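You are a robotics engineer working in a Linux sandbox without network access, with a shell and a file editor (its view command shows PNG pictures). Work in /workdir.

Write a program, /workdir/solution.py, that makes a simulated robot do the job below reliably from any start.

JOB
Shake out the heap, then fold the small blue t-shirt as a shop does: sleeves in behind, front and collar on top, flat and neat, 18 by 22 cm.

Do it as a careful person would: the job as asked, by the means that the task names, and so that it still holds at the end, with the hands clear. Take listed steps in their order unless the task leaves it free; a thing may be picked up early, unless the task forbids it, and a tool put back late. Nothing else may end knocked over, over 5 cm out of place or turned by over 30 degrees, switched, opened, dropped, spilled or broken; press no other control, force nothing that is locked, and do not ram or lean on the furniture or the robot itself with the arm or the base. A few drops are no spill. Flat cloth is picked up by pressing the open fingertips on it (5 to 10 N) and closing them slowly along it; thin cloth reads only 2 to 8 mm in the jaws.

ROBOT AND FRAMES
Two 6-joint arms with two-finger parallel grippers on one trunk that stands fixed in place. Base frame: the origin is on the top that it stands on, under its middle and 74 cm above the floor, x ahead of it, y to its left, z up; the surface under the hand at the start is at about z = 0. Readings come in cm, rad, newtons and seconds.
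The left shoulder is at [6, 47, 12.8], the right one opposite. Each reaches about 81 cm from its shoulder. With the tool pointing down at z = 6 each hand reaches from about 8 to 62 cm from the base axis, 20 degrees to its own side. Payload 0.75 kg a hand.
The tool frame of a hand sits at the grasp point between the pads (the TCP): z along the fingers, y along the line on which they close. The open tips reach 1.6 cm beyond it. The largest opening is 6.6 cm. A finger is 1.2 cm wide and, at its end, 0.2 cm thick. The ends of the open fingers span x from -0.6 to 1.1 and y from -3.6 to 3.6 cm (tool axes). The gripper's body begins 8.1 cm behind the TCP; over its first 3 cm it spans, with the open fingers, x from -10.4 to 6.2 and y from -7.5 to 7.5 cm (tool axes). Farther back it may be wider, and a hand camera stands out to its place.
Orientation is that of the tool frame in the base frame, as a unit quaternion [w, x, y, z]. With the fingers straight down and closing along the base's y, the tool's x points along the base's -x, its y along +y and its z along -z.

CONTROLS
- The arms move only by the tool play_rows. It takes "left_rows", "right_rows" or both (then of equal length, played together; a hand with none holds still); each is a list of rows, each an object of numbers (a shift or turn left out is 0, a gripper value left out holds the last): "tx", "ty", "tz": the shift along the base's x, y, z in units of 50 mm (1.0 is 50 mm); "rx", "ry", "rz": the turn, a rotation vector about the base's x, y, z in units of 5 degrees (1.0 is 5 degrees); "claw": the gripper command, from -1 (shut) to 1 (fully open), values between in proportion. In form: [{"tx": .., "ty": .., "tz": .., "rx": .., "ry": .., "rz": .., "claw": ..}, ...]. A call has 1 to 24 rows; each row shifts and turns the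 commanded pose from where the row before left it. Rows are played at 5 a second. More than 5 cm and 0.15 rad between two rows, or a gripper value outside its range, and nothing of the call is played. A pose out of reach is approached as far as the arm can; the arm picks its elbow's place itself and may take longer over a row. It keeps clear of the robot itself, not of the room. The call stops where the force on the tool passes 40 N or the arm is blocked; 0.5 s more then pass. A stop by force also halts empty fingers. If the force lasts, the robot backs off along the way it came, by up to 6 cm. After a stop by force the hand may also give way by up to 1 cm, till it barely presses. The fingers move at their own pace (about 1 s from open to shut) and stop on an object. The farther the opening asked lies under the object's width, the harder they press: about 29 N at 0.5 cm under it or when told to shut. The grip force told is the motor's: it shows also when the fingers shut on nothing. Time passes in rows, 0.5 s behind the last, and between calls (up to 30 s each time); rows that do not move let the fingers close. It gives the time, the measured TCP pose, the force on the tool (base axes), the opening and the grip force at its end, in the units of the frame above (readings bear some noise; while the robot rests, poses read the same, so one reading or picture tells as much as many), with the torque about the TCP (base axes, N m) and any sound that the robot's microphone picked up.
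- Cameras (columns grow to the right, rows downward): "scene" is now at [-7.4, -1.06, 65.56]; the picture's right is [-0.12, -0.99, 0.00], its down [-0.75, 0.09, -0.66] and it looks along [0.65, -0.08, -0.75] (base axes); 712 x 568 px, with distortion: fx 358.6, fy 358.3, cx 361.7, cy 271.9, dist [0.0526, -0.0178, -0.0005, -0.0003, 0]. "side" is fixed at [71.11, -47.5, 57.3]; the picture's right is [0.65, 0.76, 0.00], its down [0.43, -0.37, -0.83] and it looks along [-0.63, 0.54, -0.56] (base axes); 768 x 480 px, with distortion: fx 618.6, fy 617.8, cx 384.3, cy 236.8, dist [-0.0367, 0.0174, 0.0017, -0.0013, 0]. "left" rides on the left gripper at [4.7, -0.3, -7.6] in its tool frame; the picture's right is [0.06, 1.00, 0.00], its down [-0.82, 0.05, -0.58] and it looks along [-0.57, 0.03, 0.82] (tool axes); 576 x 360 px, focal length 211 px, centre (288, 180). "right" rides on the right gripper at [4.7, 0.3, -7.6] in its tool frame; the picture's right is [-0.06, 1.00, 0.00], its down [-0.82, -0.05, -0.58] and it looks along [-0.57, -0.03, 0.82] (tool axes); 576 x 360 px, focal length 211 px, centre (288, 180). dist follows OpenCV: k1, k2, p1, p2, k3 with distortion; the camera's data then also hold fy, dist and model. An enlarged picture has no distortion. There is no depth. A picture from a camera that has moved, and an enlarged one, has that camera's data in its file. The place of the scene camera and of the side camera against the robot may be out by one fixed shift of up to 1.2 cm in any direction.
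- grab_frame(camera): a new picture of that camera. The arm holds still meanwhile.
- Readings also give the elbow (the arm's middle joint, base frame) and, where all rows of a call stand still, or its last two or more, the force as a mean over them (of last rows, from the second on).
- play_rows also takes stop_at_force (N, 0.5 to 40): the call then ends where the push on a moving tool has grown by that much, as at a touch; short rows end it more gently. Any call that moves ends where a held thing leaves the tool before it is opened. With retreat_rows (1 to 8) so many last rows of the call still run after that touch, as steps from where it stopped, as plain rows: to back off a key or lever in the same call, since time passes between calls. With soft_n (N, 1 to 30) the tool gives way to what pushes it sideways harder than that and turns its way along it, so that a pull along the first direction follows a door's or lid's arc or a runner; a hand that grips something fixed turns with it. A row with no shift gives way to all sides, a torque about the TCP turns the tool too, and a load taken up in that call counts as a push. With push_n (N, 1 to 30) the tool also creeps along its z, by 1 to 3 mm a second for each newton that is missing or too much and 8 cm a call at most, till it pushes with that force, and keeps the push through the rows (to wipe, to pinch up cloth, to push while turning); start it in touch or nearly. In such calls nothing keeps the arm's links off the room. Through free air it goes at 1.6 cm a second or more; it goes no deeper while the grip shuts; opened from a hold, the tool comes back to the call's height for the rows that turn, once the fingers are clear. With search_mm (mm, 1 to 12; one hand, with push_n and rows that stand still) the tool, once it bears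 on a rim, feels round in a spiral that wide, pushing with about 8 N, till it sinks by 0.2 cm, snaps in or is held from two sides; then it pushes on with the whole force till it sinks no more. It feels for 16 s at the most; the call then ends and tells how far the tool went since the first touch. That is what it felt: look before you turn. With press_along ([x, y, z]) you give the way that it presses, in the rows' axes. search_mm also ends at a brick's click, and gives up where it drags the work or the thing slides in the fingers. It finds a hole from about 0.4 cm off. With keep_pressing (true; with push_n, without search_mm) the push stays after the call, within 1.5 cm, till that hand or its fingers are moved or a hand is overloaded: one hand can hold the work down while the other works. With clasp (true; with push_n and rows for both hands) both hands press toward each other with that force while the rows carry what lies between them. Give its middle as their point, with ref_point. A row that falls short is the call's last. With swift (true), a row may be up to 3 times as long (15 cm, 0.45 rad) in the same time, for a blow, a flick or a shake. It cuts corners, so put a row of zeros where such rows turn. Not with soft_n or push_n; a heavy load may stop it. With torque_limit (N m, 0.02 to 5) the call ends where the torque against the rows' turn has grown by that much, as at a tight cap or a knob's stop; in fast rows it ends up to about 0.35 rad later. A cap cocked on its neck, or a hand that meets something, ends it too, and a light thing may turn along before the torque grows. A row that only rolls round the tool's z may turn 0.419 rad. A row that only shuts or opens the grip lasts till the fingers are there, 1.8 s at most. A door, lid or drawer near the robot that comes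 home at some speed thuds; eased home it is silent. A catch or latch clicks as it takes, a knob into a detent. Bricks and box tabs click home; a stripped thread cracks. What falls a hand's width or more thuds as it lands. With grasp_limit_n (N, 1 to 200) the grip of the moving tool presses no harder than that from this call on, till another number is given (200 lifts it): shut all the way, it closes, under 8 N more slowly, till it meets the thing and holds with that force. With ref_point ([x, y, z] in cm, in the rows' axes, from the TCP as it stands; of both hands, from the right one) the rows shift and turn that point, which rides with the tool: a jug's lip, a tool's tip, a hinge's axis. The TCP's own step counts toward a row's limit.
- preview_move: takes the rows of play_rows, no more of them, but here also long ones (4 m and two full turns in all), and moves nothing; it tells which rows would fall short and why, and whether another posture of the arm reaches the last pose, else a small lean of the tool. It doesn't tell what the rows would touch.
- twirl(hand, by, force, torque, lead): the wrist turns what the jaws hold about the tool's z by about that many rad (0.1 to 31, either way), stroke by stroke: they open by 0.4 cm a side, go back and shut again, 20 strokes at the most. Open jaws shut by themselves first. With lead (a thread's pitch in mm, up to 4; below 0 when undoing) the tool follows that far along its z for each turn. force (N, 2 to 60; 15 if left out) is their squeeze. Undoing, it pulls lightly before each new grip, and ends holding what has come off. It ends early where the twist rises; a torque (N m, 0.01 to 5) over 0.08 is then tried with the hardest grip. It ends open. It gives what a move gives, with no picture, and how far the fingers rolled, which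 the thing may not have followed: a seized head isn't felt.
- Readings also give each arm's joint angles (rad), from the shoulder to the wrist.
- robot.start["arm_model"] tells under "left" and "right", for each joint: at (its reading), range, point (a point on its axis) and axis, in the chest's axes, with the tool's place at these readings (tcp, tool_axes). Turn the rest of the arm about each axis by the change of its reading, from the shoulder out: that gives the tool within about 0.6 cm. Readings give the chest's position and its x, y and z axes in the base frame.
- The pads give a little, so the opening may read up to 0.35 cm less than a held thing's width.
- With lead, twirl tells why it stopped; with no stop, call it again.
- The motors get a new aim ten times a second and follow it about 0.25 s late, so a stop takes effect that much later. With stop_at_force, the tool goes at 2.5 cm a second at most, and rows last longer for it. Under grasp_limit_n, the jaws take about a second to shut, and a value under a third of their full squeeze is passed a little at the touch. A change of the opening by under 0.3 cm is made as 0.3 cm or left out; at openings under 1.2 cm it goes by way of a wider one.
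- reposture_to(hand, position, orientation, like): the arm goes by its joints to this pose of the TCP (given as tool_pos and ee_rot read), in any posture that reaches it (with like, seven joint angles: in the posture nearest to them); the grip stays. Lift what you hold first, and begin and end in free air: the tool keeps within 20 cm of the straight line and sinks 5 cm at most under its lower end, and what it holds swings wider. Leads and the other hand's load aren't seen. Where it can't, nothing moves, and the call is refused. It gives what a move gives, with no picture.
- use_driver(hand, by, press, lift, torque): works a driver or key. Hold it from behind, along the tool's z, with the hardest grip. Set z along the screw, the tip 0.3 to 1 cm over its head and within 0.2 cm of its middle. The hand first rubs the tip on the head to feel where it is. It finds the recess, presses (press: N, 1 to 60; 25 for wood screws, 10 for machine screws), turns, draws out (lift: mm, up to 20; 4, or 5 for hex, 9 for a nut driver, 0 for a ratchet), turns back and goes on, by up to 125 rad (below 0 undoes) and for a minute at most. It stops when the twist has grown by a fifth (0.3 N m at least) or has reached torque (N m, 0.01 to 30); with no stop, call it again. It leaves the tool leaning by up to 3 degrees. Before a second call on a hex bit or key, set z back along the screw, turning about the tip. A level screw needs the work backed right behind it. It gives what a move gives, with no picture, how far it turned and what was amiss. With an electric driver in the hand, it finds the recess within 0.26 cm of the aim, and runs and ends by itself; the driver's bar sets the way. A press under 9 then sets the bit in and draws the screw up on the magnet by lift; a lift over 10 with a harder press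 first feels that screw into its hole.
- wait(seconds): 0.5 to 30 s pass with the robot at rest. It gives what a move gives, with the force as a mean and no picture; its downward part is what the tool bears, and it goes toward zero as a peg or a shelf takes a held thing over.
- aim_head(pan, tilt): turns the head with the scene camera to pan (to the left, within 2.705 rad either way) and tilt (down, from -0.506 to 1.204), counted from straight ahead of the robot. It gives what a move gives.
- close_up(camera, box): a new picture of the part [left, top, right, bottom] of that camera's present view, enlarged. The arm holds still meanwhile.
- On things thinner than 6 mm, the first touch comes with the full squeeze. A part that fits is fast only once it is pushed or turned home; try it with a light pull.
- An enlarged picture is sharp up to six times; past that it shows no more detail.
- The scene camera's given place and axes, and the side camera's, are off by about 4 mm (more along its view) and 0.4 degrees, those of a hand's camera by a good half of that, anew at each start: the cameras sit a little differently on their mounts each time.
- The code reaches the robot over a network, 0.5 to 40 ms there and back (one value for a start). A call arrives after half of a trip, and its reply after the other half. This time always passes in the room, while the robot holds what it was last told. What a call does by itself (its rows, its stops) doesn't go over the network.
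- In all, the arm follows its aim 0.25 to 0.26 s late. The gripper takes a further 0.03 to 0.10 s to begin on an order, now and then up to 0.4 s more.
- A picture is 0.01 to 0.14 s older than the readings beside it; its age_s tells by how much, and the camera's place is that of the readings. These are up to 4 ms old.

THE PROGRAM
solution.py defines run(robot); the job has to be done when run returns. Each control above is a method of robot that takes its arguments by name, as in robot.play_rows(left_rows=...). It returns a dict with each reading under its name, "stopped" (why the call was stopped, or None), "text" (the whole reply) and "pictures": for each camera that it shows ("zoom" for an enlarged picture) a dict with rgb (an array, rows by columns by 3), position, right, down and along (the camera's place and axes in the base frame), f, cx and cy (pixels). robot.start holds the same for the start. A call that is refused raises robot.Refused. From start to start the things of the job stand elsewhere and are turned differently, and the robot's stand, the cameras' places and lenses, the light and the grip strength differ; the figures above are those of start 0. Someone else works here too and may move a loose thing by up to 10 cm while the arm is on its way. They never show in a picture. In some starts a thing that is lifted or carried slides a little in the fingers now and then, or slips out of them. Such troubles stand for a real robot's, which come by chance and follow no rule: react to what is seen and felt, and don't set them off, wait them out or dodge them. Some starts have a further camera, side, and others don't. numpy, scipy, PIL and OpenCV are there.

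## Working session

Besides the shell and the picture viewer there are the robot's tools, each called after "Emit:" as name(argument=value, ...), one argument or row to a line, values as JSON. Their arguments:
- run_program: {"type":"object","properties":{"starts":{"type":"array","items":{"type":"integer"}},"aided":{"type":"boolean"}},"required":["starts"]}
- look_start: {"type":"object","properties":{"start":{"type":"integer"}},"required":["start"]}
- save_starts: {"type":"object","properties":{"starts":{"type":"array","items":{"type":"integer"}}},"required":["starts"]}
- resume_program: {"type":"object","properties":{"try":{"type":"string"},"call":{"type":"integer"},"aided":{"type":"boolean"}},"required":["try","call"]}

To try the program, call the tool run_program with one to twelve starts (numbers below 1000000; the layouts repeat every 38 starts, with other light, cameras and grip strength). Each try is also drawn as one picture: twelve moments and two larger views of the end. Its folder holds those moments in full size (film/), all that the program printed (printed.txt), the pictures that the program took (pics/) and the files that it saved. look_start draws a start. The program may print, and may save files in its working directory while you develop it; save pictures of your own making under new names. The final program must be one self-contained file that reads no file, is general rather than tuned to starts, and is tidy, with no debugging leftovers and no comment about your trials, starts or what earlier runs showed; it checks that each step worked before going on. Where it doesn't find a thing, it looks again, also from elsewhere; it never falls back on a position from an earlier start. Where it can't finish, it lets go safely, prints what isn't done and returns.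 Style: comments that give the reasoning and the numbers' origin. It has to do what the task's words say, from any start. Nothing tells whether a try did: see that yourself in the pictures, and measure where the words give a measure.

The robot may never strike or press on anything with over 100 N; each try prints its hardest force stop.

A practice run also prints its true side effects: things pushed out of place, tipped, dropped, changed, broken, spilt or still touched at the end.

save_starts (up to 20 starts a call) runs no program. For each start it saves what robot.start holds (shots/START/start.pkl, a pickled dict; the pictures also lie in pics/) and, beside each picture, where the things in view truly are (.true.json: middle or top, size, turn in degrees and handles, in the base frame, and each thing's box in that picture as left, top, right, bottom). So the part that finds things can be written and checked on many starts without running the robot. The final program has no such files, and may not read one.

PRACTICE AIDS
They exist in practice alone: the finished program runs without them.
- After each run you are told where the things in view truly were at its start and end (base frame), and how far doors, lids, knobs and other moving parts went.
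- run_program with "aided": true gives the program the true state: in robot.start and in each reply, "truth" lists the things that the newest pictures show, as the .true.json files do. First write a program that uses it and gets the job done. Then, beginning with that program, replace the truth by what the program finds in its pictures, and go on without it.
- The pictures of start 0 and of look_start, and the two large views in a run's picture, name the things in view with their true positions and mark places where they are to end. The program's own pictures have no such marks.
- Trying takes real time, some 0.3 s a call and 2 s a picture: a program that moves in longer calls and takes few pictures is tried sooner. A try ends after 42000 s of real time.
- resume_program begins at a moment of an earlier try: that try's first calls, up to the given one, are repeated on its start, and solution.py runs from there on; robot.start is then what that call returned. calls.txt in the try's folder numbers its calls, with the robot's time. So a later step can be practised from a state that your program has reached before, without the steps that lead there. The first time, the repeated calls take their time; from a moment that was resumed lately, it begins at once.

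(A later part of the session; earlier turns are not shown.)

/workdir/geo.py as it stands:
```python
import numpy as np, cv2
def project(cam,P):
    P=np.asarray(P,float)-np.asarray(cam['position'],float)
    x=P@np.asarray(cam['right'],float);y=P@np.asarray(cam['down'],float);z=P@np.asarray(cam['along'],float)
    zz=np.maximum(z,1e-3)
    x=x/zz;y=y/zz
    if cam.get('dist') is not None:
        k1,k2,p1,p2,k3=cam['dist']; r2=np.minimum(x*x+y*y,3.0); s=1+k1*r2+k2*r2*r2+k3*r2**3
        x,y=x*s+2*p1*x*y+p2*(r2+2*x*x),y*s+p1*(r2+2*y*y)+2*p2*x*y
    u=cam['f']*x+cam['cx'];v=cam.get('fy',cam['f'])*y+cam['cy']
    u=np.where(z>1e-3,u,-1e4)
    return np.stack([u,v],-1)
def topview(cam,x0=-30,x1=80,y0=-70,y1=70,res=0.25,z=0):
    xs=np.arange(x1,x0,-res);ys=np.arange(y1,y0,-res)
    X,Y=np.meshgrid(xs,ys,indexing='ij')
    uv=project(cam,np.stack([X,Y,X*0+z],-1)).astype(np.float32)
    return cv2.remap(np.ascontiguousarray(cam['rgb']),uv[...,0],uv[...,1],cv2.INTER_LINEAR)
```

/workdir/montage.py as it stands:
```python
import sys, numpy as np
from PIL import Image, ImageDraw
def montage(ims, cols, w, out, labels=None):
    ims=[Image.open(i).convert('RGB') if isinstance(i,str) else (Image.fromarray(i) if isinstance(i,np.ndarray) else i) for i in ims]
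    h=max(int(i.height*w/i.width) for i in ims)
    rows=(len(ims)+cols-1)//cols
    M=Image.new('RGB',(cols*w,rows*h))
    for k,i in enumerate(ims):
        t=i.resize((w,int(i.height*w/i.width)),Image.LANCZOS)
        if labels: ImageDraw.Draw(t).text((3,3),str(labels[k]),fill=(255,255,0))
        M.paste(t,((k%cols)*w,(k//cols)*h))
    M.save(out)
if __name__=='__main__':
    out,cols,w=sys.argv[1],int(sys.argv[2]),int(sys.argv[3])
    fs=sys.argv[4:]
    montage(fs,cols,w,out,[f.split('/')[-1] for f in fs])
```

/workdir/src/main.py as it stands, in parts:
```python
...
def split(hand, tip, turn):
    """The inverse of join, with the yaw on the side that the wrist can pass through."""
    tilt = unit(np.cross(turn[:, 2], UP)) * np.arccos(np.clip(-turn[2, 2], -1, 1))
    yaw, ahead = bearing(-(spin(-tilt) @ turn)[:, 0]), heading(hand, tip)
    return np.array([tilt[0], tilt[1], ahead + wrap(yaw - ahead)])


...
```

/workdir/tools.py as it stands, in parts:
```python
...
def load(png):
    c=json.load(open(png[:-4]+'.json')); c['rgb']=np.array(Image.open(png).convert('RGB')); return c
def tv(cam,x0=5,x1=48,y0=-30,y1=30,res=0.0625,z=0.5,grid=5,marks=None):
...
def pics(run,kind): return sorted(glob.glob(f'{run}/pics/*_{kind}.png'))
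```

Emit:
run_program(
  starts=[76,77,79,80,83,85,86,88,93,94,97,100],
  aided=true,
)

```text
start 76: the program ran to its end; ended at 137 s after 86 calls; force stops 0; side effects: none; picture: runs/009_start76/film.png
truly, at the start (base frame, cm): small blue t-shirt middle [42.3, -7.6, 2.8], its own corners (two of the hem, then the upper outer ends) [[48.2, -4.8, 0.2], [40.4, -0.1, 0.2], [36.3, 0.0, 0.1], [51.0, -11.0, 0.1]], the middle of its top edge [33.4, -12.6, 0.2], 20% lying open
truly, at the end (base frame, cm): small blue t-shirt middle [31.4, -2.8, 1.1], its own corners (two of the hem, then the upper outer ends) [[29.2, -21.9, 0.1], [23.4, -17.9, 3.1], [12.5, 7.1, 2.7], [56.7, 1.5, 0.7]], the middle of its top edge [31.8, 7.1, 0.2], 57% lying open

start 77: the program ran to its end; ended at 142 s after 96 calls; force stops 0; side effects: none; picture: runs/009_start77/film.png
truly, at the start (base frame, cm): small blue t-shirt middle [25.9, -1.4, 2.8], its own corners (two of the hem, then the upper outer ends) [[32.1, 0.6, 0.2], [24.9, 6.3, 0.2], [20.8, 6.8, 0.1], [34.1, -5.8, 0.1]], the middle of its top edge [16.5, -5.3, 0.2], 20% lying open
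truly, at the end (base frame, cm): small blue t-shirt middle [25.7, -1.8, 1.2], its own corners (two of the hem, then the upper outer ends) [[48.1, 6.9, 0.2], [36.9, -19.6, 0.2], [18.1, -18.8, 1.1], [25.8, 10.1, 2.5]], the middle of its top edge [17.2, 5.2, 2.5], 61% lying open

start 79: the program ran to its end; ended at 156 s after 115 calls; force stops 0; side effects: none; picture: runs/009_start79/film.png
truly, at the start (base frame, cm): small blue t-shirt middle [33.4, 1.9, 2.8], its own corners (two of the hem, then the upper outer ends) [[38.6, 5.8, 0.2], [29.9, 8.8, 0.2], [25.9, 8.0, 0.1], [42.6, 0.4, 0.1]], the middle of its top edge [25.7, -4.9, 0.2], 21% lying open
truly, at the end (base frame, cm): small blue t-shirt middle [16.0, -7.1, 1.7], its own corners (two of the hem, then the upper outer ends) [[26.1, 9.2, 0.2], [30.3, -9.9, 0.2], [11.8, -21.2, 0.6], [16.7, 8.7, 0.2]], the middle of its top edge [15.0, -16.6, 1.1], 40% lying open

start 80: the program ran to its end; ended at 145 s after 106 calls; force stops 0; side effects: child tee is still touched; picture: runs/009_start80/film.png
truly, at the start (base frame, cm): small blue t-shirt middle [24.9, -25.3, 2.8], its own corners (two of the hem, then the upper outer ends) [[31.4, -25.4, 0.2], [26.5, -17.7, 0.2], [22.9, -15.8, 0.1], [31.2, -32.2, 0.1]], the middle of its top edge [14.7, -25.8, 0.2], 20% lying open
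truly, at the end (base frame, cm): small blue t-shirt middle [15.6, 8.5, 1.9], its own corners (two of the hem, then the upper outer ends) [[9.4, -0.5, 4.4], [24.7, 7.1, 2.0], [33.1, 22.6, 1.3], [8.4, 1.5, 3.6]], the middle of its top edge [21.8, 4.2, 0.9], 25% lying open

start 83: the program ran to its end; ended at 157 s after 81 calls; force stops 0; side effects: none; picture: runs/009_start83/film.png
truly, at the start (base frame, cm): small blue t-shirt middle [18.8, 14.6, 2.8], its own corners (two of the hem, then the upper outer ends) [[12.3, 14.9, 0.2], [17.0, 7.1, 0.2], [20.6, 5.1, 0.1], [12.7, 21.7, 0.1]], the middle of its top edge [29.0, 14.8, 0.2], 20% lying open
truly, at the end (base frame, cm): small blue t-shirt middle [28.5, -4.2, 1.0], its own corners (two of the hem, then the upper outer ends) [[45.5, 15.8, 0.2], [21.5, 16.1, 2.1], [24.7, -12.9, 0.1], [44.3, -15.2, 1.1]], the middle of its top edge [21.4, -18.6, 1.5], 71% lying open

start 85: the program ran to its end; ended at 153 s after 110 calls; force stops 0; side effects: none; picture: runs/009_start85/film.png
truly, at the start (base frame, cm): small blue t-shirt middle [20.5, -20.3, 2.8], its own corners (two of the hem, then the upper outer ends) [[24.6, -25.4, 0.2], [27.3, -16.6, 0.2], [26.5, -12.7, 0.1], [19.3, -29.5, 0.1]], the middle of its top edge [13.6, -12.8, 0.2], 21% lying open
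truly, at the end (base frame, cm): small blue t-shirt middle [15.5, 0.2, 1.5], its own corners (two of the hem, then the upper outer ends) [[28.8, -0.1, 1.4], [8.4, 21.4, 0.4], [32.0, 3.9, 0.3], [8.0, -15.0, 3.9]], the middle of its top edge [8.2, -5.0, 0.2], 34% lying open

start 86: the program ran to its end; ended at 138 s after 97 calls; force stops 0; side effects: none; picture: runs/009_start86/film.png
truly, at the start (base frame, cm): small blue t-shirt middle [33.9, -10.1, 2.8], its own corners (two of the hem, then the upper outer ends) [[40.1, -8.1, 0.2], [32.9, -2.4, 0.2], [28.8, -1.9, 0.1], [42.1, -14.5, 0.1]], the middle of its top edge [24.4, -14.0, 0.2], 20% lying open
truly, at the end (base frame, cm): small blue t-shirt middle [30.9, -3.0, 0.4], its own corners (two of the hem, then the upper outer ends) [[10.6, -20.5, 1.6], [7.6, 9.5, 0.6], [39.5, 21.8, 0.3], [43.9, -24.8, 0.1]], the middle of its top edge [51.2, -0.5, 0.2], 97% lying open

start 88: the program ran to its end; ended at 138 s after 95 calls; force stops 0; side effects: none; picture: runs/009_start88/film.png
truly, at the start (base frame, cm): small blue t-shirt middle [32.7, 2.5, 2.8], its own corners (two of the hem, then the upper outer ends) [[38.3, 5.9, 0.2], [29.9, 9.7, 0.2], [25.9, 9.3, 0.1], [41.8, 0.2, 0.1]], the middle of its top edge [24.5, -3.5, 0.2], 20% lying open
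truly, at the end (base frame, cm): small blue t-shirt middle [18.5, -7.3, 1.1], its own corners (two of the hem, then the upper outer ends) [[24.7, 16.9, 0.2], [5.6, 11.1, 1.3], [11.3, -23.1, 2.4], [40.3, -10.9, 0.2]], the middle of its top edge [18.5, -21.9, 0.3], 67% lying open

start 93: the program ran to its end; ended at 160 s after 115 calls; force stops 0; side effects: none; picture: runs/009_start93/film.png
truly, at the start (base frame, cm): small blue t-shirt middle [29.2, -12.3, 2.8], its own corners (two of the hem, then the upper outer ends) [[34.3, -16.5, 0.2], [35.2, -7.3, 0.2], [33.5, -3.6, 0.1], [29.9, -21.6, 0.1]], the middle of its top edge [20.9, -6.4, 0.2], 20% lying open
truly, at the end (base frame, cm): small blue t-shirt middle [24.9, -6.1, 1.3], its own corners (two of the hem, then the upper outer ends) [[18.3, 11.6, 0.1], [27.8, 15.5, 0.2], [44.8, -9.0, 0.8], [14.2, -21.5, 0.1]], the middle of its top edge [26.4, -22.1, 0.3], 57% lying open
truly, parts that move: green gift box left front ear turns from 90 (shut) to 0 (open) degrees: -0 at the start, -0 to -0 on the way, -0 at the end; green gift box front wall turns from 90 (shut) to 0 (open) degrees: 0 at the start, 0 to 0 on the way, 0 at the end; green gift box right front ear turns from 90 (shut) to 0 (open) degrees: -0 at the start, -0 to -0 on the way, -0 at the end

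start 94: the program ran to its end; ended at 148 s after 112 calls; force stops 0; side effects: none; picture: runs/009_start94/film.png
truly, at the start (base frame, cm): small blue t-shirt middle [32.6, 3.5, 2.8], its own corners (two of the hem, then the upper outer ends) [[36.6, 8.8, 0.2], [27.4, 9.2, 0.2], [23.8, 7.4, 0.1], [41.9, 4.7, 0.1]], the middle of its top edge [27.1, -5.1, 0.2], 21% lying open
truly, at the end (base frame, cm): small blue t-shirt middle [22.5, -6.7, 0.9], its own corners (two of the hem, then the upper outer ends) [[39.7, 13.0, 0.2], [45.0, -17.2, 0.2], [24.9, -21.0, 0.8], [13.3, 11.2, 1.4]], the middle of its top edge [11.0, -15.2, 3.6], 71% lying open

start 97: the program ran to its end; ended at 148 s after 113 calls; force stops 0; side effects: none; picture: runs/009_start97/film.png
truly, at the start (base frame, cm): small blue t-shirt middle [28.9, 4.3, 2.8], its own corners (two of the hem, then the upper outer ends) [[35.5, 4.9, 0.2], [29.7, 12.1, 0.2], [25.9, 13.5, 0.1], [35.9, -1.8, 0.1]], the middle of its top edge [18.9, 2.7, 0.2], 20% lying open
truly, at the end (base frame, cm): small blue t-shirt middle [12.0, 0.4, 1.4], its own corners (two of the hem, then the upper outer ends) [[26.5, -16.9, 0.2], [11.5, -21.0, 1.2], [9.0, 11.4, 2.9], [17.6, 12.7, 0.1]], the middle of its top edge [2.6, 13.4, 2.6], 48% lying open

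start 100: the program ran to its end; ended at 146 s after 102 calls; force stops 0; side effects: none; picture: runs/009_start100/film.png
truly, at the start (base frame, cm): small blue t-shirt middle [39.3, -11.7, 2.8], its own corners (two of the hem, then the upper outer ends) [[44.6, -7.9, 0.2], [36.1, -4.6, 0.2], [32.1, -5.2, 0.1], [48.4, -13.5, 0.1]], the middle of its top edge [31.4, -18.1, 0.2], 21% lying open
truly, at the end (base frame, cm): small blue t-shirt middle [31.4, -3.9, 0.4], its own corners (two of the hem, then the upper outer ends) [[10.6, -20.5, 2.2], [10.1, 9.6, 2.2], [37.2, 17.7, 0.1], [43.8, -26.7, 0.4]], the middle of its top edge [51.8, -2.4, 0.2], 97% lying open
```

```bash
cd /workdir && for s in 76 77 79 80 83 85 86 88 93 94 97 100; do echo "#### $s"; grep -v '^  ' runs/009_start$s/log.txt | cut -c1-170; done | head -330
```

```text
#### 76
V {'limit': 1, 'fling': 1, 'lean': 0.7, 'arc': 0.7, 'over': 0.55, 'diag': 0.0, 'endlean': 0.2, 'tmax': 130, 'rounds': 6}
table [(np.float64(0.0), 85.0), (np.float64(45.0), np.float64(45.0)), (np.float64(-45.0), np.float64(75.9))] place [10.5, -4.0, 0.0] 0.0 8.45
look area 311.8 fish 0.0
== tips
pinch {'left': [33.5, -11.9], 'right': [52.8, -8.7]} cost 0.48
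tip left [33.5, -11.86, 0.0] -> [33.8, -13.6, 0.0] 0.16
tip right [52.82, -8.73, 0.0] -> [54.4, -8.4, 0.0] 0.19
hang span 17.58 sag -0.8 length 34.0 fish 0.0 taut 17.58
look area 551.6 fish 12.24
== tips
pinch {'left': [44.1, 0.9], 'right': [15.7, -13.4]} cost 0.28
tip right [15.75, -13.39, 0.0] -> [17.4, -16.2, 0.0] 0.21
hang span 31.75 sag 1.2 length 40.2 fish 43.32 taut 31.77
look area 760.84 fish 0.0
== hem
pinch {'left': [9.9, 14.5], 'right': [33.7, 4.1]} cost 0.14
realign left [9.94, 14.49, 0.0] [1.0, 0.8, 0.0] 0.92
realign right [33.74, 4.06, 0.0] [0.6, -0.6, 0.0] 0.92
hang span 26.85 sag 3.2 length 49.0 fish 0.0 taut 27.28
TURN
look area 908.8 fish 16.0
pinch {'left': [13.6, 5.1], 'right': [39.6, 8.5]} cost 0.5
realign left [13.6, 5.1, 0.0] [0.8, 1.4, 0.0] 0.89
realign right [39.6, 8.5, 0.0] [0.8, -0.6, 0.0] 0.89
hang span 27.67 sag 1.2 length 46.4 fish 36.52 taut 27.7
#### 77
V {'limit': 1, 'fling': 1, 'lean': 0.7, 'arc': 0.4, 'over': 0.85, 'diag': 0.8, 'endlean': 0.2, 'tmax': 130, 'rounds': 6}
table [(np.float64(0.0), 85.0), (np.float64(-45.5), np.float64(55.3)), (np.float64(44.0), np.float64(43.9))] place [10.85, -6.44, 0.0] 3.0 11.59
look area 288.08 fish 0.0
== tips
pinch {'left': [16.5, -5.4], 'right': [35.6, -4.5]} cost 0.07
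tip left [16.47, -5.4, 0.0] -> [15.6, -7.8, 0.0] 0.19
tip right [35.62, -4.52, 0.0] -> [38.0, -2.8, 0.0] 0.2
hang span 19.85 sag 1.6 length 34.8 fish 0.0 taut 19.95
look area 615.92 fish 9.12
== tips
pinch {'left': [45.3, 0.1], 'right': [19.2, -15.1]} cost 0.32
tip left [45.33, 0.06, 0.0] -> [46.6, 2.6, 0.0] 0.2
tip right [19.17, -15.13, 0.0] -> [17.8, -15.6, 0.0] 0.19
hang span 31.78 sag -0.0 length 49.2 fish 45.36 taut 31.78
look area 490.8 fish 0.0
== hem
pinch {'left': [25.9, -1.2], 'right': [15.0, -29.6]} cost 0.02
realign left [25.93, -1.2, 0.0] [-0.4, 0.4, 0.0] 0.93
realign right [14.99, -29.56, 0.0] [-1.2, 2.2, 0.0] 0.62
EMPTY ['right']
EMPTY ['right']
hang span 29.32 sag -0.0 length 48.4 fish 0.0 taut 29.32
TURN
look area 702.76 fish 21.76
pinch {'left': [12.0, 4.7], 'right': [39.6, 3.5]} cost 0.21
realign left [12.0, 4.7, 0.0] [-0.8, 1.2, 0.0] 0.91
realign right [39.6, 3.5, 0.0] [0.4, 1.2, 0.0] 0.91
hang span 29.39 sag 0.6 length 46.2 fish 29.68 taut 29.39
#### 79
V {'limit': 0, 'fling': 1, 'lean': 0.7, 'arc': 0.7, 'over': 0.55, 'diag': 0.8, 'endlean': 0.7, 'tmax': 130, 'rounds': 6}
table [(np.float64(0.0), 85.0), (np.float64(-45.5), np.float64(55.8)), (np.float64(45.0), np.float64(45.5))] place [10.75, -4.44, 0.0] 3.0 7.59
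look area 310.8 fish 0.0
== tips
pinch {'left': [44.6, 2.6], 'right': [26.4, -4.3]} cost 0.16
tip left [44.64, 2.59, 0.0] -> [45.0, 4.6, 0.0] 0.18
tip right [26.44, -4.3, 0.0] -> [25.6, -6.6, 0.0] 0.18
hang span 19.5 sag -1.6 length 35.2 fish 0.0 taut 19.5
look area 386.92 fish 10.92
== tips
pinch {'left': [26.5, 8.1], 'right': [33.0, -16.9]} cost 0.06
tip left [26.45, 8.06, 0.0] -> [24.0, 11.4, 0.0] 0.14
tip right [33.02, -16.92, 0.0] -> [32.0, -18.0, 0.0] 0.14
hang span 25.67 sag 4.6 length 23.6 fish 0.0 taut 26.71
hang span 27.21 sag 3.4 length 24.2 fish 0.0 taut 27.71
look area 656.76 fish 19.4
== tips
pinch {'left': [35.3, 4.0], 'right': [17.0, -19.7]} cost 0.09
tip left [35.35, 3.96, 0.0] -> [35.8, 5.6, 0.0] 0.21
tip right [16.97, -19.7, 0.0] -> [18.4, -21.0, 0.0] 0.12
hang span 29.39 sag 2.8 length 37.6 fish 0.0 taut 29.68
look area 540.08 fish 0.0
== tips
pinch {'left': [28.0, 6.0], 'right': [14.6, -26.1]} cost 0.05
tip left [28.04, 6.02, 0.0] -> [27.4, 9.2, 0.0] 0.16
tip right [14.64, -26.11, 0.0] -> [12.0, -26.8, 0.0] 0.12
hang span 35.82 sag -0.2 length 23.4 fish 0.0 taut 35.82
look area 555.08 fish 0.0
== tips
pinch {'left': [28.8, -4.8], 'right': [12.6, -23.7]} cost 0.08
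tip left [28.78, -4.8, 0.0] -> [29.8, -3.4, 0.0] 0.18
tip right [12.58, -23.73, 0.0] -> [9.6, -24.2, 0.0] 0.26
hang span 26.47 sag -1.0 length 48.8 fish 22.96 taut 26.47
#### 80
V {'limit': 1, 'fling': 0, 'lean': 0.3, 'arc': 0.7, 'over': 0.55, 'diag': 0.0, 'endlean': 0.7, 'tmax': 130, 'rounds': 6}
table [(np.float64(0.0), 85.0), (np.float64(-0.5), np.float64(49.6))] place [7.94, 3.05, 0.0] 21.0 28.06
look area 298.4 fish 0.0
== tips
pinch {'left': [22.4, -16.5], 'right': [26.7, -33.9]} cost 0.34
tip left [22.37, -16.55, 0.0] -> [23.0, -14.2, 0.0] 0.13
tip right [26.7, -33.92, 0.0] -> [23.4, -34.0, 0.0] 0.1
hang span 16.3 sag -1.6 length 19.0 fish 0.0 taut 16.3
look area 328.12 fish 0.0
== tips
pinch {'left': [4.0, 11.2], 'right': [22.7, -0.3]} cost 0.1
tip left [4.01, 11.18, 0.0] -> [1.8, 12.8, 0.0] 0.14
tip right [22.72, -0.27, 0.0] -> [25.2, -1.4, 0.0] 0.16
hang span 22.76 sag 4.6 length 19.6 fish 0.0 taut 23.93
hang span 23.33 sag 7.2 length 21.4 fish 0.0 taut 26.26
hang span 26.43 sag 6.4 length 19.8 fish 0.0 taut 28.48
hang span 28.0 sag 6.0 length 19.4 fish 0.0 taut 29.7
look area 524.12 fish 0.0
== tips
pinch {'left': [3.6, 18.3], 'right': [24.5, -7.9]} cost 0.16
tip right [24.48, -7.91, 0.0] -> [26.8, -9.2, 0.0] 0.19
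hang span 34.88 sag 1.0 length 17.4 fish 0.0 taut 34.89
look area 420.2 fish 0.0
== tips
pinch {'left': [21.0, 11.3], 'right': [14.3, -14.2]} cost 0.11
EMPTY ['left']
EMPTY ['left']
EMPTY ['left']
hang span 0.0 sag -1.2 length 55.0 fish 0.0 taut 0.0
#### 83
V {'limit': 0, 'fling': 1, 'lean': 0.7, 'arc': 0.4, 'over': 0.85, 'diag': 0.0, 'endlean': 0.7, 'tmax': 130, 'rounds': 6}
table [(np.float64(0.0), 85.0), (np.float64(0.0), np.float64(74.5))] place [12.5, 0.0, 0.0] 0.0 3.21
look area 300.68 fish 0.0
== tips
pinch {'left': [10.5, 20.0], 'right': [28.5, 13.7]} cost 0.82
tip left [10.49, 19.97, 0.0] -> [9.0, 19.8, 0.0] 0.18
tip right [28.49, 13.72, 0.0] -> [30.6, 15.8, 0.0] 0.09
hang span 18.77 sag -1.6 length 15.0 fish 0.0 taut 18.77
look area 439.8 fish 0.0
== hem
pinch {'left': [5.5, -9.8], 'right': [30.4, -3.4]} cost 0.12
realign left [5.54, -9.83, 0.0] [-1.0, 0.8, 0.0] 0.78
realign right [30.41, -3.43, 0.0] [0.6, -0.2, 0.0] 0.93
hang span 26.26 sag 1.4 length 41.2 fish 0.0 taut 26.31
TURN
look area 682.8 fish 0.0
pinch {'left': [41.2, -6.5], 'right': [17.8, -6.7]} cost 0.39
realign left [41.2, -6.5, 0.0] [0.8, 0.0, 0.0] 0.91
realign right [17.8, -6.7, 0.0] [0.4, -0.2, 0.0] 0.9
hang span 24.1 sag 7.2 length 27.8 fish 0.0 taut 26.95
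hang span 25.08 sag 7.2 length 26.2 fish 0.0 taut 27.83
hang span 27.75 sag 6.2 length 28.0 fish 0.0 taut 29.59
hang span 31.65 sag 4.8 length 29.6 fish 0.0 taut 32.58
#### 85
V {'limit': 1, 'fling': 1, 'lean': 0.7, 'arc': 0.4, 'over': 0.85, 'diag': 0.8, 'endlean': 0.2, 'tmax': 130, 'rounds': 6}
table [(np.float64(0.0), 85.0), (np.float64(-44.5), np.float64(45.0))] place [10.5, 4.0, 0.0] 0.0 8.7
look area 308.04 fish 0.0
== tips
pinch {'left': [14.1, -12.7], 'right': [22.2, -31.1]} cost 0.15
tip left [14.07, -12.68, 0.0] -> [11.2, -12.2, 0.0] 0.18
hang span 21.52 sag 2.0 length 46.8 fish 0.0 taut 21.68
look area 628.2 fish 23.72
== tips
pinch {'left': [9.3, 13.6], 'right': [26.8, -11.5]} cost 0.14
tip left [9.26, 13.55, 0.0] -> [6.8, 14.8, 0.0] 0.2
tip right [26.83, -11.53, 0.0] -> [28.4, -11.8, 0.0] 0.18
hang span 31.04 sag 4.6 length 32.8 fish 0.0 taut 31.91
hang span 31.63 sag 4.0 length 25.4 fish 0.0 taut 32.25
look area 650.8 fish 0.0
== hem
pinch {'left': [33.7, -3.4], 'right': [9.6, -13.5]} cost 0.13
realign left [33.75, -3.43, 0.0] [0.2, 0.6, 0.0] 0.93
realign right [9.56, -13.51, 0.0] [-0.4, 0.8, 0.0] 0.92
hang span 26.95 sag -1.6 length 45.2 fish 36.4 taut 26.95
look area 911.04 fish 0.0
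== tips
pinch {'left': [40.2, 17.4], 'right': [46.1, -14.3]} cost 0.09
tip left [40.2, 17.44, 0.0] -> [39.4, 20.4, 0.0] 0.17
tip right [46.1, -14.25, 0.0] -> [47.0, -14.8, 0.0] 0.09
hang span 32.09 sag 1.0 length 44.2 fish 0.0 taut 32.11
look area 719.24 fish 0.0
== tips
pinch {'left': [28.6, 14.2], 'right': [16.4, -17.1]} cost 0.07
tip left [28.6, 14.17, 0.0] -> [30.6, 16.6, 0.0] 0.15
tip right [16.38, -17.11, 0.0] -> [14.4, -15.2, 0.0] 0.11
hang span 32.02 sag -0.0 length 27.2 fish 0.0 taut 32.02
#### 86
V {'limit': 0, 'fling': 1, 'lean': 0.7, 'arc': 0.4, 'over': 0.55, 'diag': 0.8, 'endlean': 0.7, 'tmax': 130, 'rounds': 6}
table [(np.float64(0.0), 85.0), (np.float64(45.0), np.float64(45.5)), (np.float64(-46.0), np.float64(65.9))] place [10.75, -4.44, 0.0] 3.0 7.59
look area 299.84 fish 0.0
== tips
pinch {'left': [25.5, -13.6], 'right': [44.7, -12.8]} cost 0.34
tip left [25.47, -13.56, 0.0] -> [24.8, -15.6, 0.0] 0.16
tip right [44.74, -12.85, 0.0] -> [46.4, -11.2, 0.0] 0.2
hang span 18.4 sag 0.2 length 33.2 fish 0.0 taut 18.4
look area 586.32 fish 0.0
== tips
pinch {'left': [44.6, 3.6], 'right': [20.2, -13.5]} cost 0.11
tip left [44.61, 3.56, 0.0] -> [45.2, 6.0, 0.0] 0.19
tip right [20.16, -13.51, 0.0] -> [18.8, -14.8, 0.0] 0.2
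hang span 30.36 sag 2.2 length 42.2 fish 39.84 taut 30.51
look area 652.44 fish 0.0
== tips
pinch {'left': [29.5, 3.9], 'right': [8.7, -21.3]} cost 0.1
tip left [29.52, 3.88, 0.0] -> [30.6, 6.2, 0.0] 0.15
tip right [8.73, -21.33, 0.0] -> [7.2, -22.0, 0.0] 0.21
hang span 32.42 sag 7.2 length 47.6 fish 0.0 taut 34.59
hang span 33.33 sag 7.4 length 35.2 fish 0.0 taut 35.57
hang span 36.62 sag 6.2 length 36.4 fish 0.0 taut 38.03
hang span 37.3 sag 5.4 length 35.6 fish 0.0 taut 38.33
look area 993.6 fish 0.0
== hem
pinch {'left': [40.6, 9.2], 'right': [42.0, -18.4]} cost 0.06
realign left [40.57, 9.15, 0.0] [-1.0, 0.8, 0.0] 0.89
realign right [42.04, -18.45, 0.0] [-0.8, 0.4, 0.0] 0.89
hang span 28.59 sag 0.2 length 45.2 fish 38.0 taut 28.59
#### 88
V {'limit': 0, 'fling': 1, 'lean': 0.3, 'arc': 0.7, 'over': 0.55, 'diag': 0.0, 'endlean': 0.2, 'tmax': 130, 'rounds': 6}
table [(np.float64(0.0), 85.0), (np.float64(-45.5), np.float64(53.7)), (np.float64(44.0), np.float64(45.8))] place [10.75, -4.44, 0.0] 3.0 7.55
look area 296.0 fish 0.0
== tips
pinch {'left': [42.8, 3.8], 'right': [24.3, -1.6]} cost 0.12
tip left [42.75, 3.76, 0.0] -> [45.4, 4.6, 0.0] 0.18
tip right [24.29, -1.56, 0.0] -> [22.2, -4.0, 0.0] 0.19
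hang span 20.55 sag 0.4 length 48.8 fish 29.56 taut 20.55
look area 445.84 fish 0.0
== tips
pinch {'left': [25.5, 8.4], 'right': [5.9, -10.7]} cost 0.19
tip left [25.52, 8.42, 0.0] -> [28.2, 9.4, 0.0] 0.18
tip right [5.9, -10.66, 0.0] -> [4.2, -12.8, 0.0] 0.13
hang span 29.25 sag 0.6 length 24.8 fish 0.0 taut 29.25
look area 433.72 fish 0.0
ready? [7.79, -4.72, 0.0] -12.2 width 29.36 length 17.34 body 0.36
== tips
pinch {'left': [9.4, 9.3], 'right': [17.6, -19.3]} cost 0.09
tip left [9.36, 9.31, 0.0] -> [9.4, 11.2, 0.0] 0.18
tip right [17.58, -19.31, 0.0] -> [19.6, -22.4, 0.0] 0.17
hang span 32.82 sag 6.8 length 48.8 fish 0.0 taut 34.73
hang span 33.53 sag 6.0 length 43.2 fish 0.0 taut 34.96
hang span 33.87 sag 5.8 length 41.0 fish 0.0 taut 35.19
hang span 35.34 sag 5.0 length 39.0 fish 0.0 taut 36.26
look area 451.32 fish 0.0
== tips
pinch {'left': [24.7, 5.5], 'right': [11.1, -21.3]} cost 0.12
tip left [24.67, 5.52, 0.0] -> [27.6, 6.4, 0.0] 0.16
hang span 31.35 sag 0.8 length 48.6 fish 0.0 taut 31.36
#### 93
V {'limit': 0, 'fling': 1, 'lean': 0.7, 'arc': 0.7, 'over': 0.55, 'diag': 0.8, 'endlean': 0.7, 'tmax': 130, 'rounds': 6}
table [(np.float64(0.0), 85.0), (np.float64(0.0), np.float64(50.8))] place [8.35, -1.88, 0.0] -6.0 19.08
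look area 289.28 fish 0.24
== tips
pinch {'left': [22.5, -6.1], 'right': [33.6, -21.7]} cost 0.08
tip left [22.51, -6.11, 0.0] -> [20.4, -3.6, 0.0] 0.19
tip right [33.62, -21.75, 0.0] -> [34.6, -22.8, 0.0] 0.19
hang span 20.73 sag -0.0 length 38.4 fish 0.0 taut 20.73
look area 496.8 fish 8.08
== hem
pinch {'left': [16.3, 11.4], 'right': [39.1, -3.3]} cost 0.11
realign left [16.32, 11.39, 0.0] [-1.0, 0.0, 0.0] 0.89
realign right [39.1, -3.31, 0.0] [-0.8, 0.4, 0.0] 0.91
hang span 26.56 sag 8.2 length 36.4 fish 0.0 taut 29.96
hang span 30.23 sag 7.0 length 27.6 fish 6.4 taut 32.42
hang span 32.6 sag 6.6 length 26.8 fish 5.8 taut 34.4
hang span 34.09 sag 5.4 length 25.6 fish 9.92 taut 35.21
look area 837.24 fish 0.0
== tips
pinch {'left': [33.7, 3.7], 'right': [22.0, -25.5]} cost 0.08
tip left [33.72, 3.67, 0.0] -> [35.6, 4.0, 0.0] 0.18
tip right [21.95, -25.54, 0.0] -> [21.4, -26.8, 0.0] 0.22
hang span 32.4 sag 0.6 length 47.0 fish 0.0 taut 32.4
look area 1031.64 fish 26.68
== hem
pinch {'left': [7.0, 11.9], 'right': [4.6, -19.7]} cost 0.0
realign left [7.01, 11.93, 0.0] [-1.2, -0.4, 0.0] 0.92
realign right [4.59, -19.67, 0.0] [-1.4, 1.2, 0.0] 0.91
hang span 31.0 sag 1.8 length 48.2 fish 0.0 taut 31.08
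TURN
look area 789.28 fish 13.4
pinch {'left': [44.6, -5.5], 'right': [15.0, -4.7]} cost 0.49
realign left [44.6, -5.5, 0.0] [-0.6, -1.0, 0.0] 0.91
realign right [15.0, -4.7, 0.0] [-1.2, 0.8, 0.0] 0.94
hang span 30.27 sag 3.8 length 47.0 fish 24.92 taut 30.85
#### 94
V {'limit': 1, 'fling': 0, 'lean': 0.3, 'arc': 0.7, 'over': 0.55, 'diag': 0.8, 'endlean': 0.2, 'tmax': 130, 'rounds': 6}
table [(np.float64(0.0), 85.0), (np.float64(-45.0), np.float64(55.6)), (np.float64(45.0), np.float64(44.5))] place [10.8, -5.44, 0.0] 3.0 9.42
look area 285.64 fish 0.0
== tips
pinch {'left': [24.5, 6.0], 'right': [40.7, -0.6]} cost 0.09
tip left [24.48, 5.97, 0.0] -> [24.2, 9.0, 0.0] 0.15
tip right [40.75, -0.6, 0.0] -> [39.2, -3.2, 0.0] 0.1
hang span 14.71 sag -1.6 length 26.8 fish 0.0 taut 14.71
look area 435.56 fish 0.0
== tips
pinch {'left': [10.6, -7.8], 'right': [38.1, -17.0]} cost 0.09
tip left [10.63, -7.75, 0.0] -> [9.0, -6.2, 0.0] 0.16
tip right [38.11, -17.02, 0.0] -> [40.2, -17.0, 0.0] 0.19
hang span 28.51 sag 8.0 length 16.0 fish 0.0 taut 31.54
hang span 30.37 sag 7.2 length 18.2 fish 0.0 taut 32.67
hang span 32.76 sag 5.4 length 22.2 fish 30.48 taut 33.92
hang span 33.26 sag 4.8 length 21.2 fish 0.0 taut 34.15
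look area 612.84 fish 0.0
== tips
pinch {'left': [15.2, 14.1], 'right': [33.9, -6.2]} cost 0.09
tip left [15.16, 14.12, 0.0] -> [13.6, 15.8, 0.0] 0.17
tip right [33.91, -6.24, 0.0] -> [36.2, -7.4, 0.0] 0.21
hang span 28.31 sag -1.0 length 38.4 fish 34.0 taut 28.31
look area 847.76 fish 0.0
== hem
pinch {'left': [33.0, 12.1], 'right': [36.2, -15.7]} cost 0.04
realign left [33.04, 12.11, 0.0] [0.4, 1.0, 0.0] 0.86
realign right [36.17, -15.71, 0.0] [-0.2, 0.0, 0.0] 0.93
hang span 29.33 sag -1.0 length 48.6 fish 0.0 taut 29.33
TURN
look area 928.92 fish 21.32
pinch {'left': [11.6, 7.5], 'right': [40.2, 7.7]} cost 0.44
realign left [11.6, 7.5, 0.0] [0.4, 1.0, 0.0] 0.91
realign right [40.2, 7.7, 0.0] [0.0, 0.2, 0.0] 0.89
hang span 29.37 sag -0.8 length 48.8 fish 32.6 taut 29.37
#### 97
V {'limit': 1, 'fling': 0, 'lean': 0.7, 'arc': 0.4, 'over': 0.85, 'diag': 0.8, 'endlean': 0.2, 'tmax': 130, 'rounds': 6}
table [(np.float64(0.0), 85.0), (np.float64(-45.0), np.float64(54.8)), (np.float64(45.0), np.float64(44.8))] place [10.5, -4.0, 0.0] 0.0 8.87
look area 292.4 fish 0.0
== tips
pinch {'left': [19.2, 3.4], 'right': [38.1, 0.1]} cost 0.07
tip left [19.17, 3.44, 0.0] -> [17.8, 5.2, 0.0] 0.18
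tip right [38.1, 0.07, 0.0] -> [40.4, 0.2, 0.0] 0.2
hang span 19.98 sag 2.0 length 39.2 fish 0.0 taut 20.16
look area 436.72 fish 13.84
== tips
pinch {'left': [15.9, 8.6], 'right': [32.1, -9.6]} cost 0.08
tip left [15.95, 8.57, 0.0] -> [16.0, 11.4, 0.0] 0.21
tip right [32.13, -9.59, 0.0] -> [33.2, -10.8, 0.0] 0.11
hang span 23.37 sag 3.0 length 23.0 fish 24.76 taut 23.8
look area 548.76 fish 0.0
== tips
pinch {'left': [14.2, 13.7], 'right': [29.4, -12.7]} cost 0.1
tip left [14.17, 13.65, 0.0] -> [15.6, 16.8, 0.0] 0.24
tip right [29.39, -12.68, 0.0] -> [30.8, -13.8, 0.0] 0.16
hang span 31.36 sag 2.0 length 32.2 fish 4.48 taut 31.48
look area 896.32 fish 0.0
```

```bash
cd /workdir && grep -v '^  ' runs/009_start97/log.txt | tail -8 | cut -c1-170; grep -v '^  ' runs/009_start100/log.txt | cut -c1-170; grep -h '     |' runs/009_*/log.txt | cut -c1-150 | sed 's/[0-9.]\+/N/g' | sort | uniq -c | sort -rn | head -20; grep -h 'stop=' runs/009_*/log.txt | grep -v 'stop=None' | cut -c1-200
cat > seq.py <<'E'
"""seq.py RUNPREFIX starts... : one row per start with the top views at each look (zoom) plus the end"""
import sys,glob,re,numpy as np,cv2
from tools import *
from PIL import Image
pre=sys.argv[1]; rows=[]
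for s in sys.argv[2:]:
    run=f'runs/{pre}_start{s}'
    z=pics(run,'zoom'); sc=pics(run,'scene')
    ims=[tv(load(p),0,60,-32,32,0.2,0.5,10) for p in z]+[tv(load(sc[-1]),0,60,-32,32,0.2,0.5,10)]
    for im,p in zip(ims,z+[sc[-1]]): cv2.putText(im,s+' '+p.split('/')[-1][:3],(200,14),0,0.5,(255,255,0),2)
    rows.append(ims)
n=max(len(r) for r in rows)
Image.fromarray(np.vstack([np.hstack(r+[r[0]*0]*(n-len(r))) for r in rows])).save('v/seq.png')
E
python3 seq.py 009 76 77 79 86
```

```text
tip right [38.52, -17.48, 0.0] -> [39.6, -19.2, 0.0] 0.21
hang span 41.03 sag 3.2 length 19.4 fish 0.0 taut 41.32
look area 433.28 fish 0.0
== tips
pinch {'left': [18.8, 19.1], 'right': [31.7, -9.7]} cost 0.06
tip left [18.78, 19.1, 0.0] -> [17.6, 20.0, 0.0] 0.15
tip right [31.72, -9.71, 0.0] -> [34.0, -10.2, 0.0] 0.22
hang span 31.67 sag -0.4 length 42.4 fish 0.0 taut 31.67
V {'limit': 0, 'fling': 1, 'lean': 0.7, 'arc': 0.7, 'over': 0.55, 'diag': 0.0, 'endlean': 0.7, 'tmax': 130, 'rounds': 6}
table [(np.float64(0.0), 85.0), (np.float64(44.5), np.float64(45.6)), (np.float64(-45.5), np.float64(70.4))] place [10.75, -4.44, 0.0] 3.0 7.63
look area 304.24 fish 0.0
== tips
pinch {'left': [33.4, -6.5], 'right': [47.8, -18.3]} cost 0.11
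tip left [33.42, -6.46, 0.0] -> [29.0, -6.8, 0.0] 0.13
tip right [47.81, -18.32, 0.0] -> [44.4, -20.2, 0.0] 0.1
hang span 16.86 sag -1.6 length 16.4 fish 0.0 taut 16.86
look area 314.16 fish 0.0
== tips
pinch {'left': [4.1, -6.9], 'right': [25.6, -4.0]} cost 0.18
tip left [4.11, -6.92, 0.0] -> [0.2, -5.2, 0.0] 0.2
tip right [25.58, -4.01, 0.0] -> [26.4, -1.8, 0.0] 0.29
hang span 21.43 sag 14.0 length 48.6 fish 0.0 taut 32.4
hang span 30.59 sag 11.2 length 30.6 fish 0.0 taut 36.15
hang span 36.63 sag 11.0 length 31.0 fish 0.0 taut 41.22
hang span 41.34 sag 7.2 length 30.8 fish 7.04 taut 43.06
look area 826.68 fish 0.0
== tips
pinch {'left': [14.5, 19.0], 'right': [41.7, -11.0]} cost 0.09
tip left [14.49, 19.05, 0.0] -> [11.2, 20.8, 0.0] 0.22
tip right [41.74, -11.04, 0.0] -> [42.6, -11.8, 0.0] 0.18
hang span 41.73 sag 5.8 length 35.4 fish 0.0 taut 42.8
hang span 41.64 sag 6.4 length 30.0 fish 0.0 taut 42.97
hang span 42.91 sag 4.6 length 32.6 fish 0.0 taut 43.54
look area 1043.48 fish 0.0
== hem
pinch {'left': [42.6, 10.7], 'right': [45.6, -17.3]} cost 0.06
realign left [42.63, 10.71, 0.0] [-1.8, 0.0, 0.0] 0.92
realign right [45.58, -17.3, 0.0] [-1.2, -0.2, 0.0] 0.88
hang span 29.28 sag -1.6 length 47.4 fish 38.28 taut 29.28
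     21      | right hand out of reach, approached as far as the arm can: row N (row N: joint N at its end (N is at the shoulder); short by N cm and N r
     12      | left hand out of reach, approached as far as the arm can: row N (row N: joint N at its end (N is at the shoulder); short by N cm and N ra
      5      | right hand out of reach, approached as far as the arm can: row N (row N: joint N at its end (N is at the shoulder); short by N cm and N
      4      | right hand out of reach, approached as far as the arm can: row N (row N: joint N at its end (N is at the shoulder); short by N cm and N ra
      4      | left hand out of reach, approached as far as the arm can: row N (row N: joint N at its end (N is at the shoulder); short by N cm and N 
      2      | right hand out of reach, approached as far as the arm can: row N (row N: the arm is stretched; short by N cm and N rad)
      2      | left hand out of reach, approached as far as the arm can: row N (row N: the arm is stretched; short by N cm and N rad)
      1      | left hand out of reach, approached as far as the arm can: row N (row N: the arm would meet the robot's body; short by N cm and N rad)
```

View /workdir/v/seq.png

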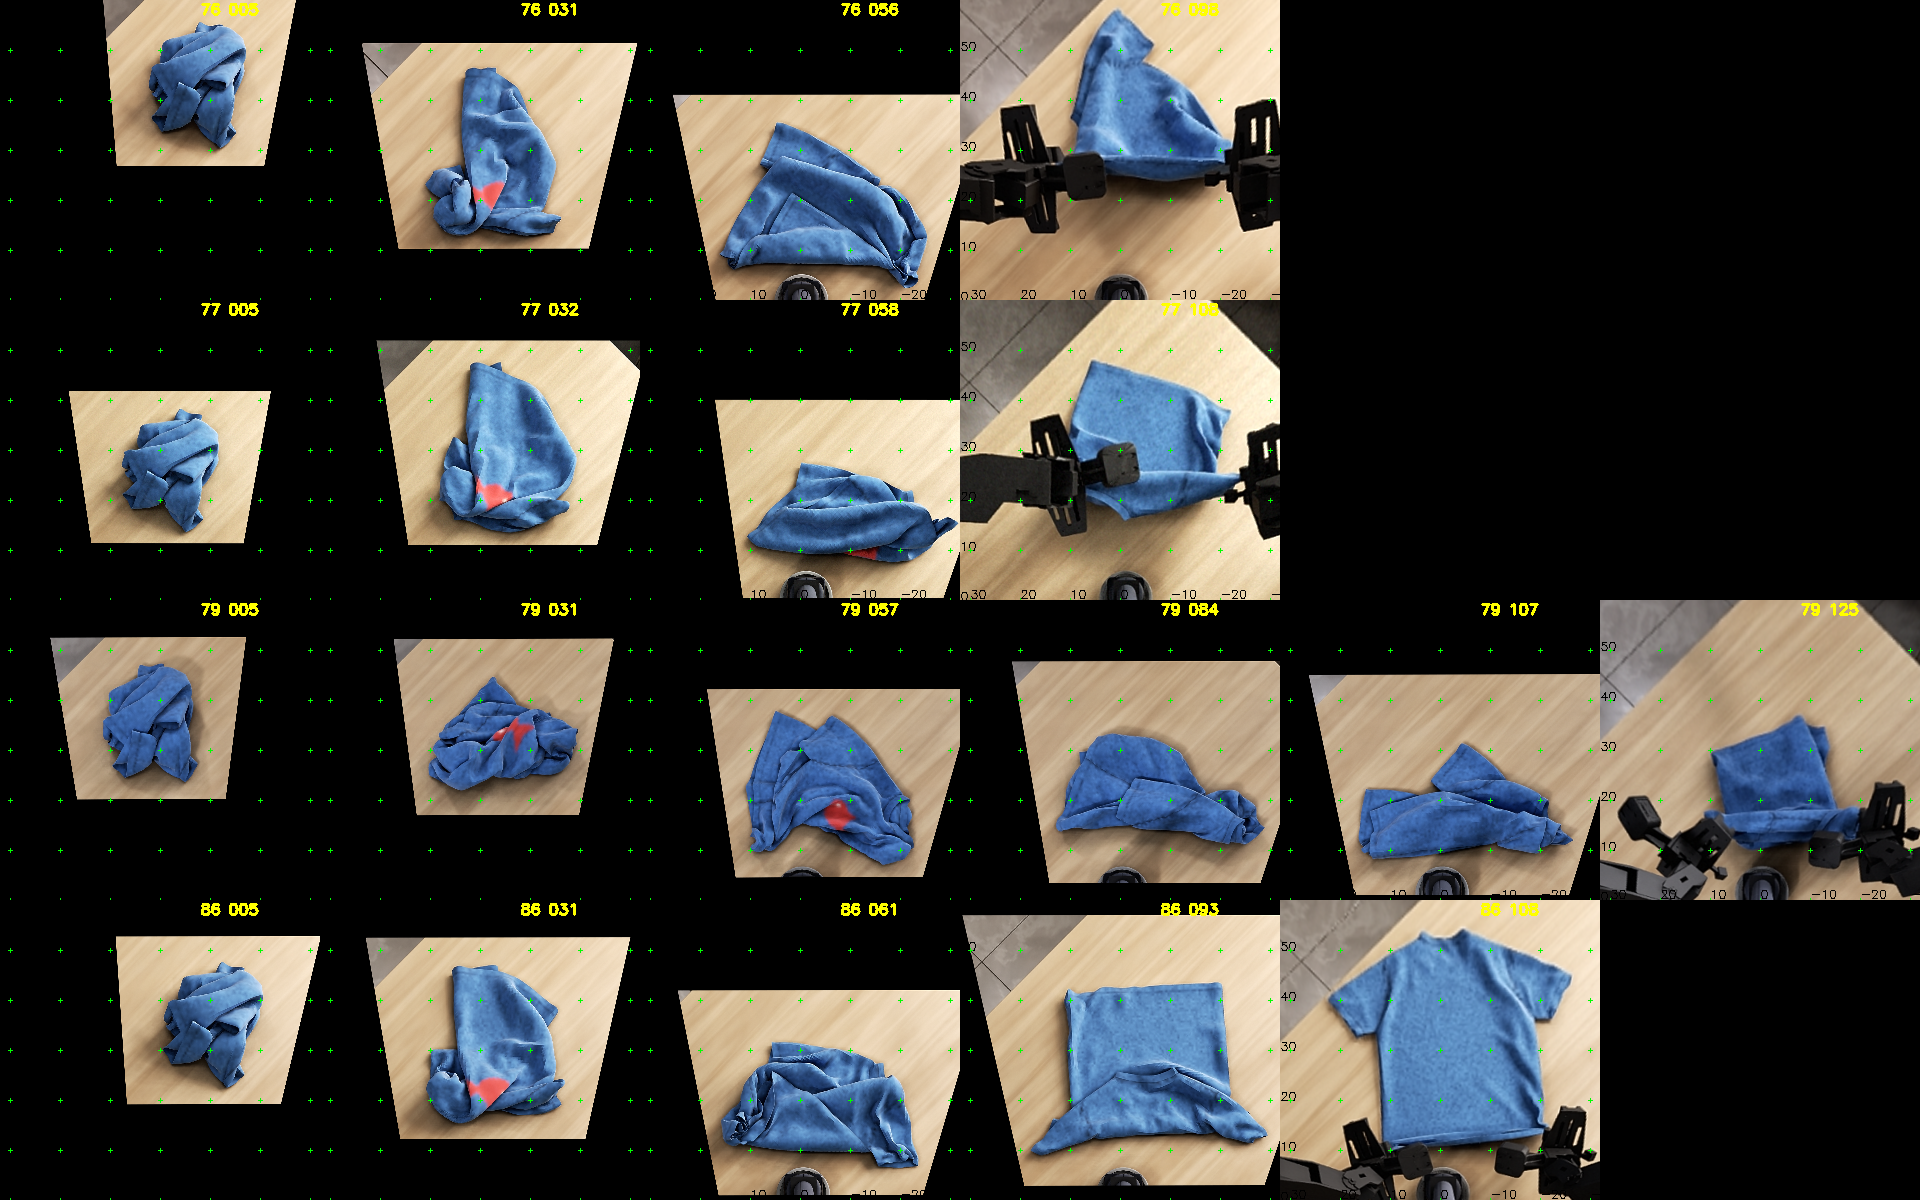

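```bash
cd /workdir && python3 seq.py 009 80 83 85 88 && cp v/seq.png v/seq1.png && python3 seq.py 009 93 94 97 100
```

```text
(no output)
```

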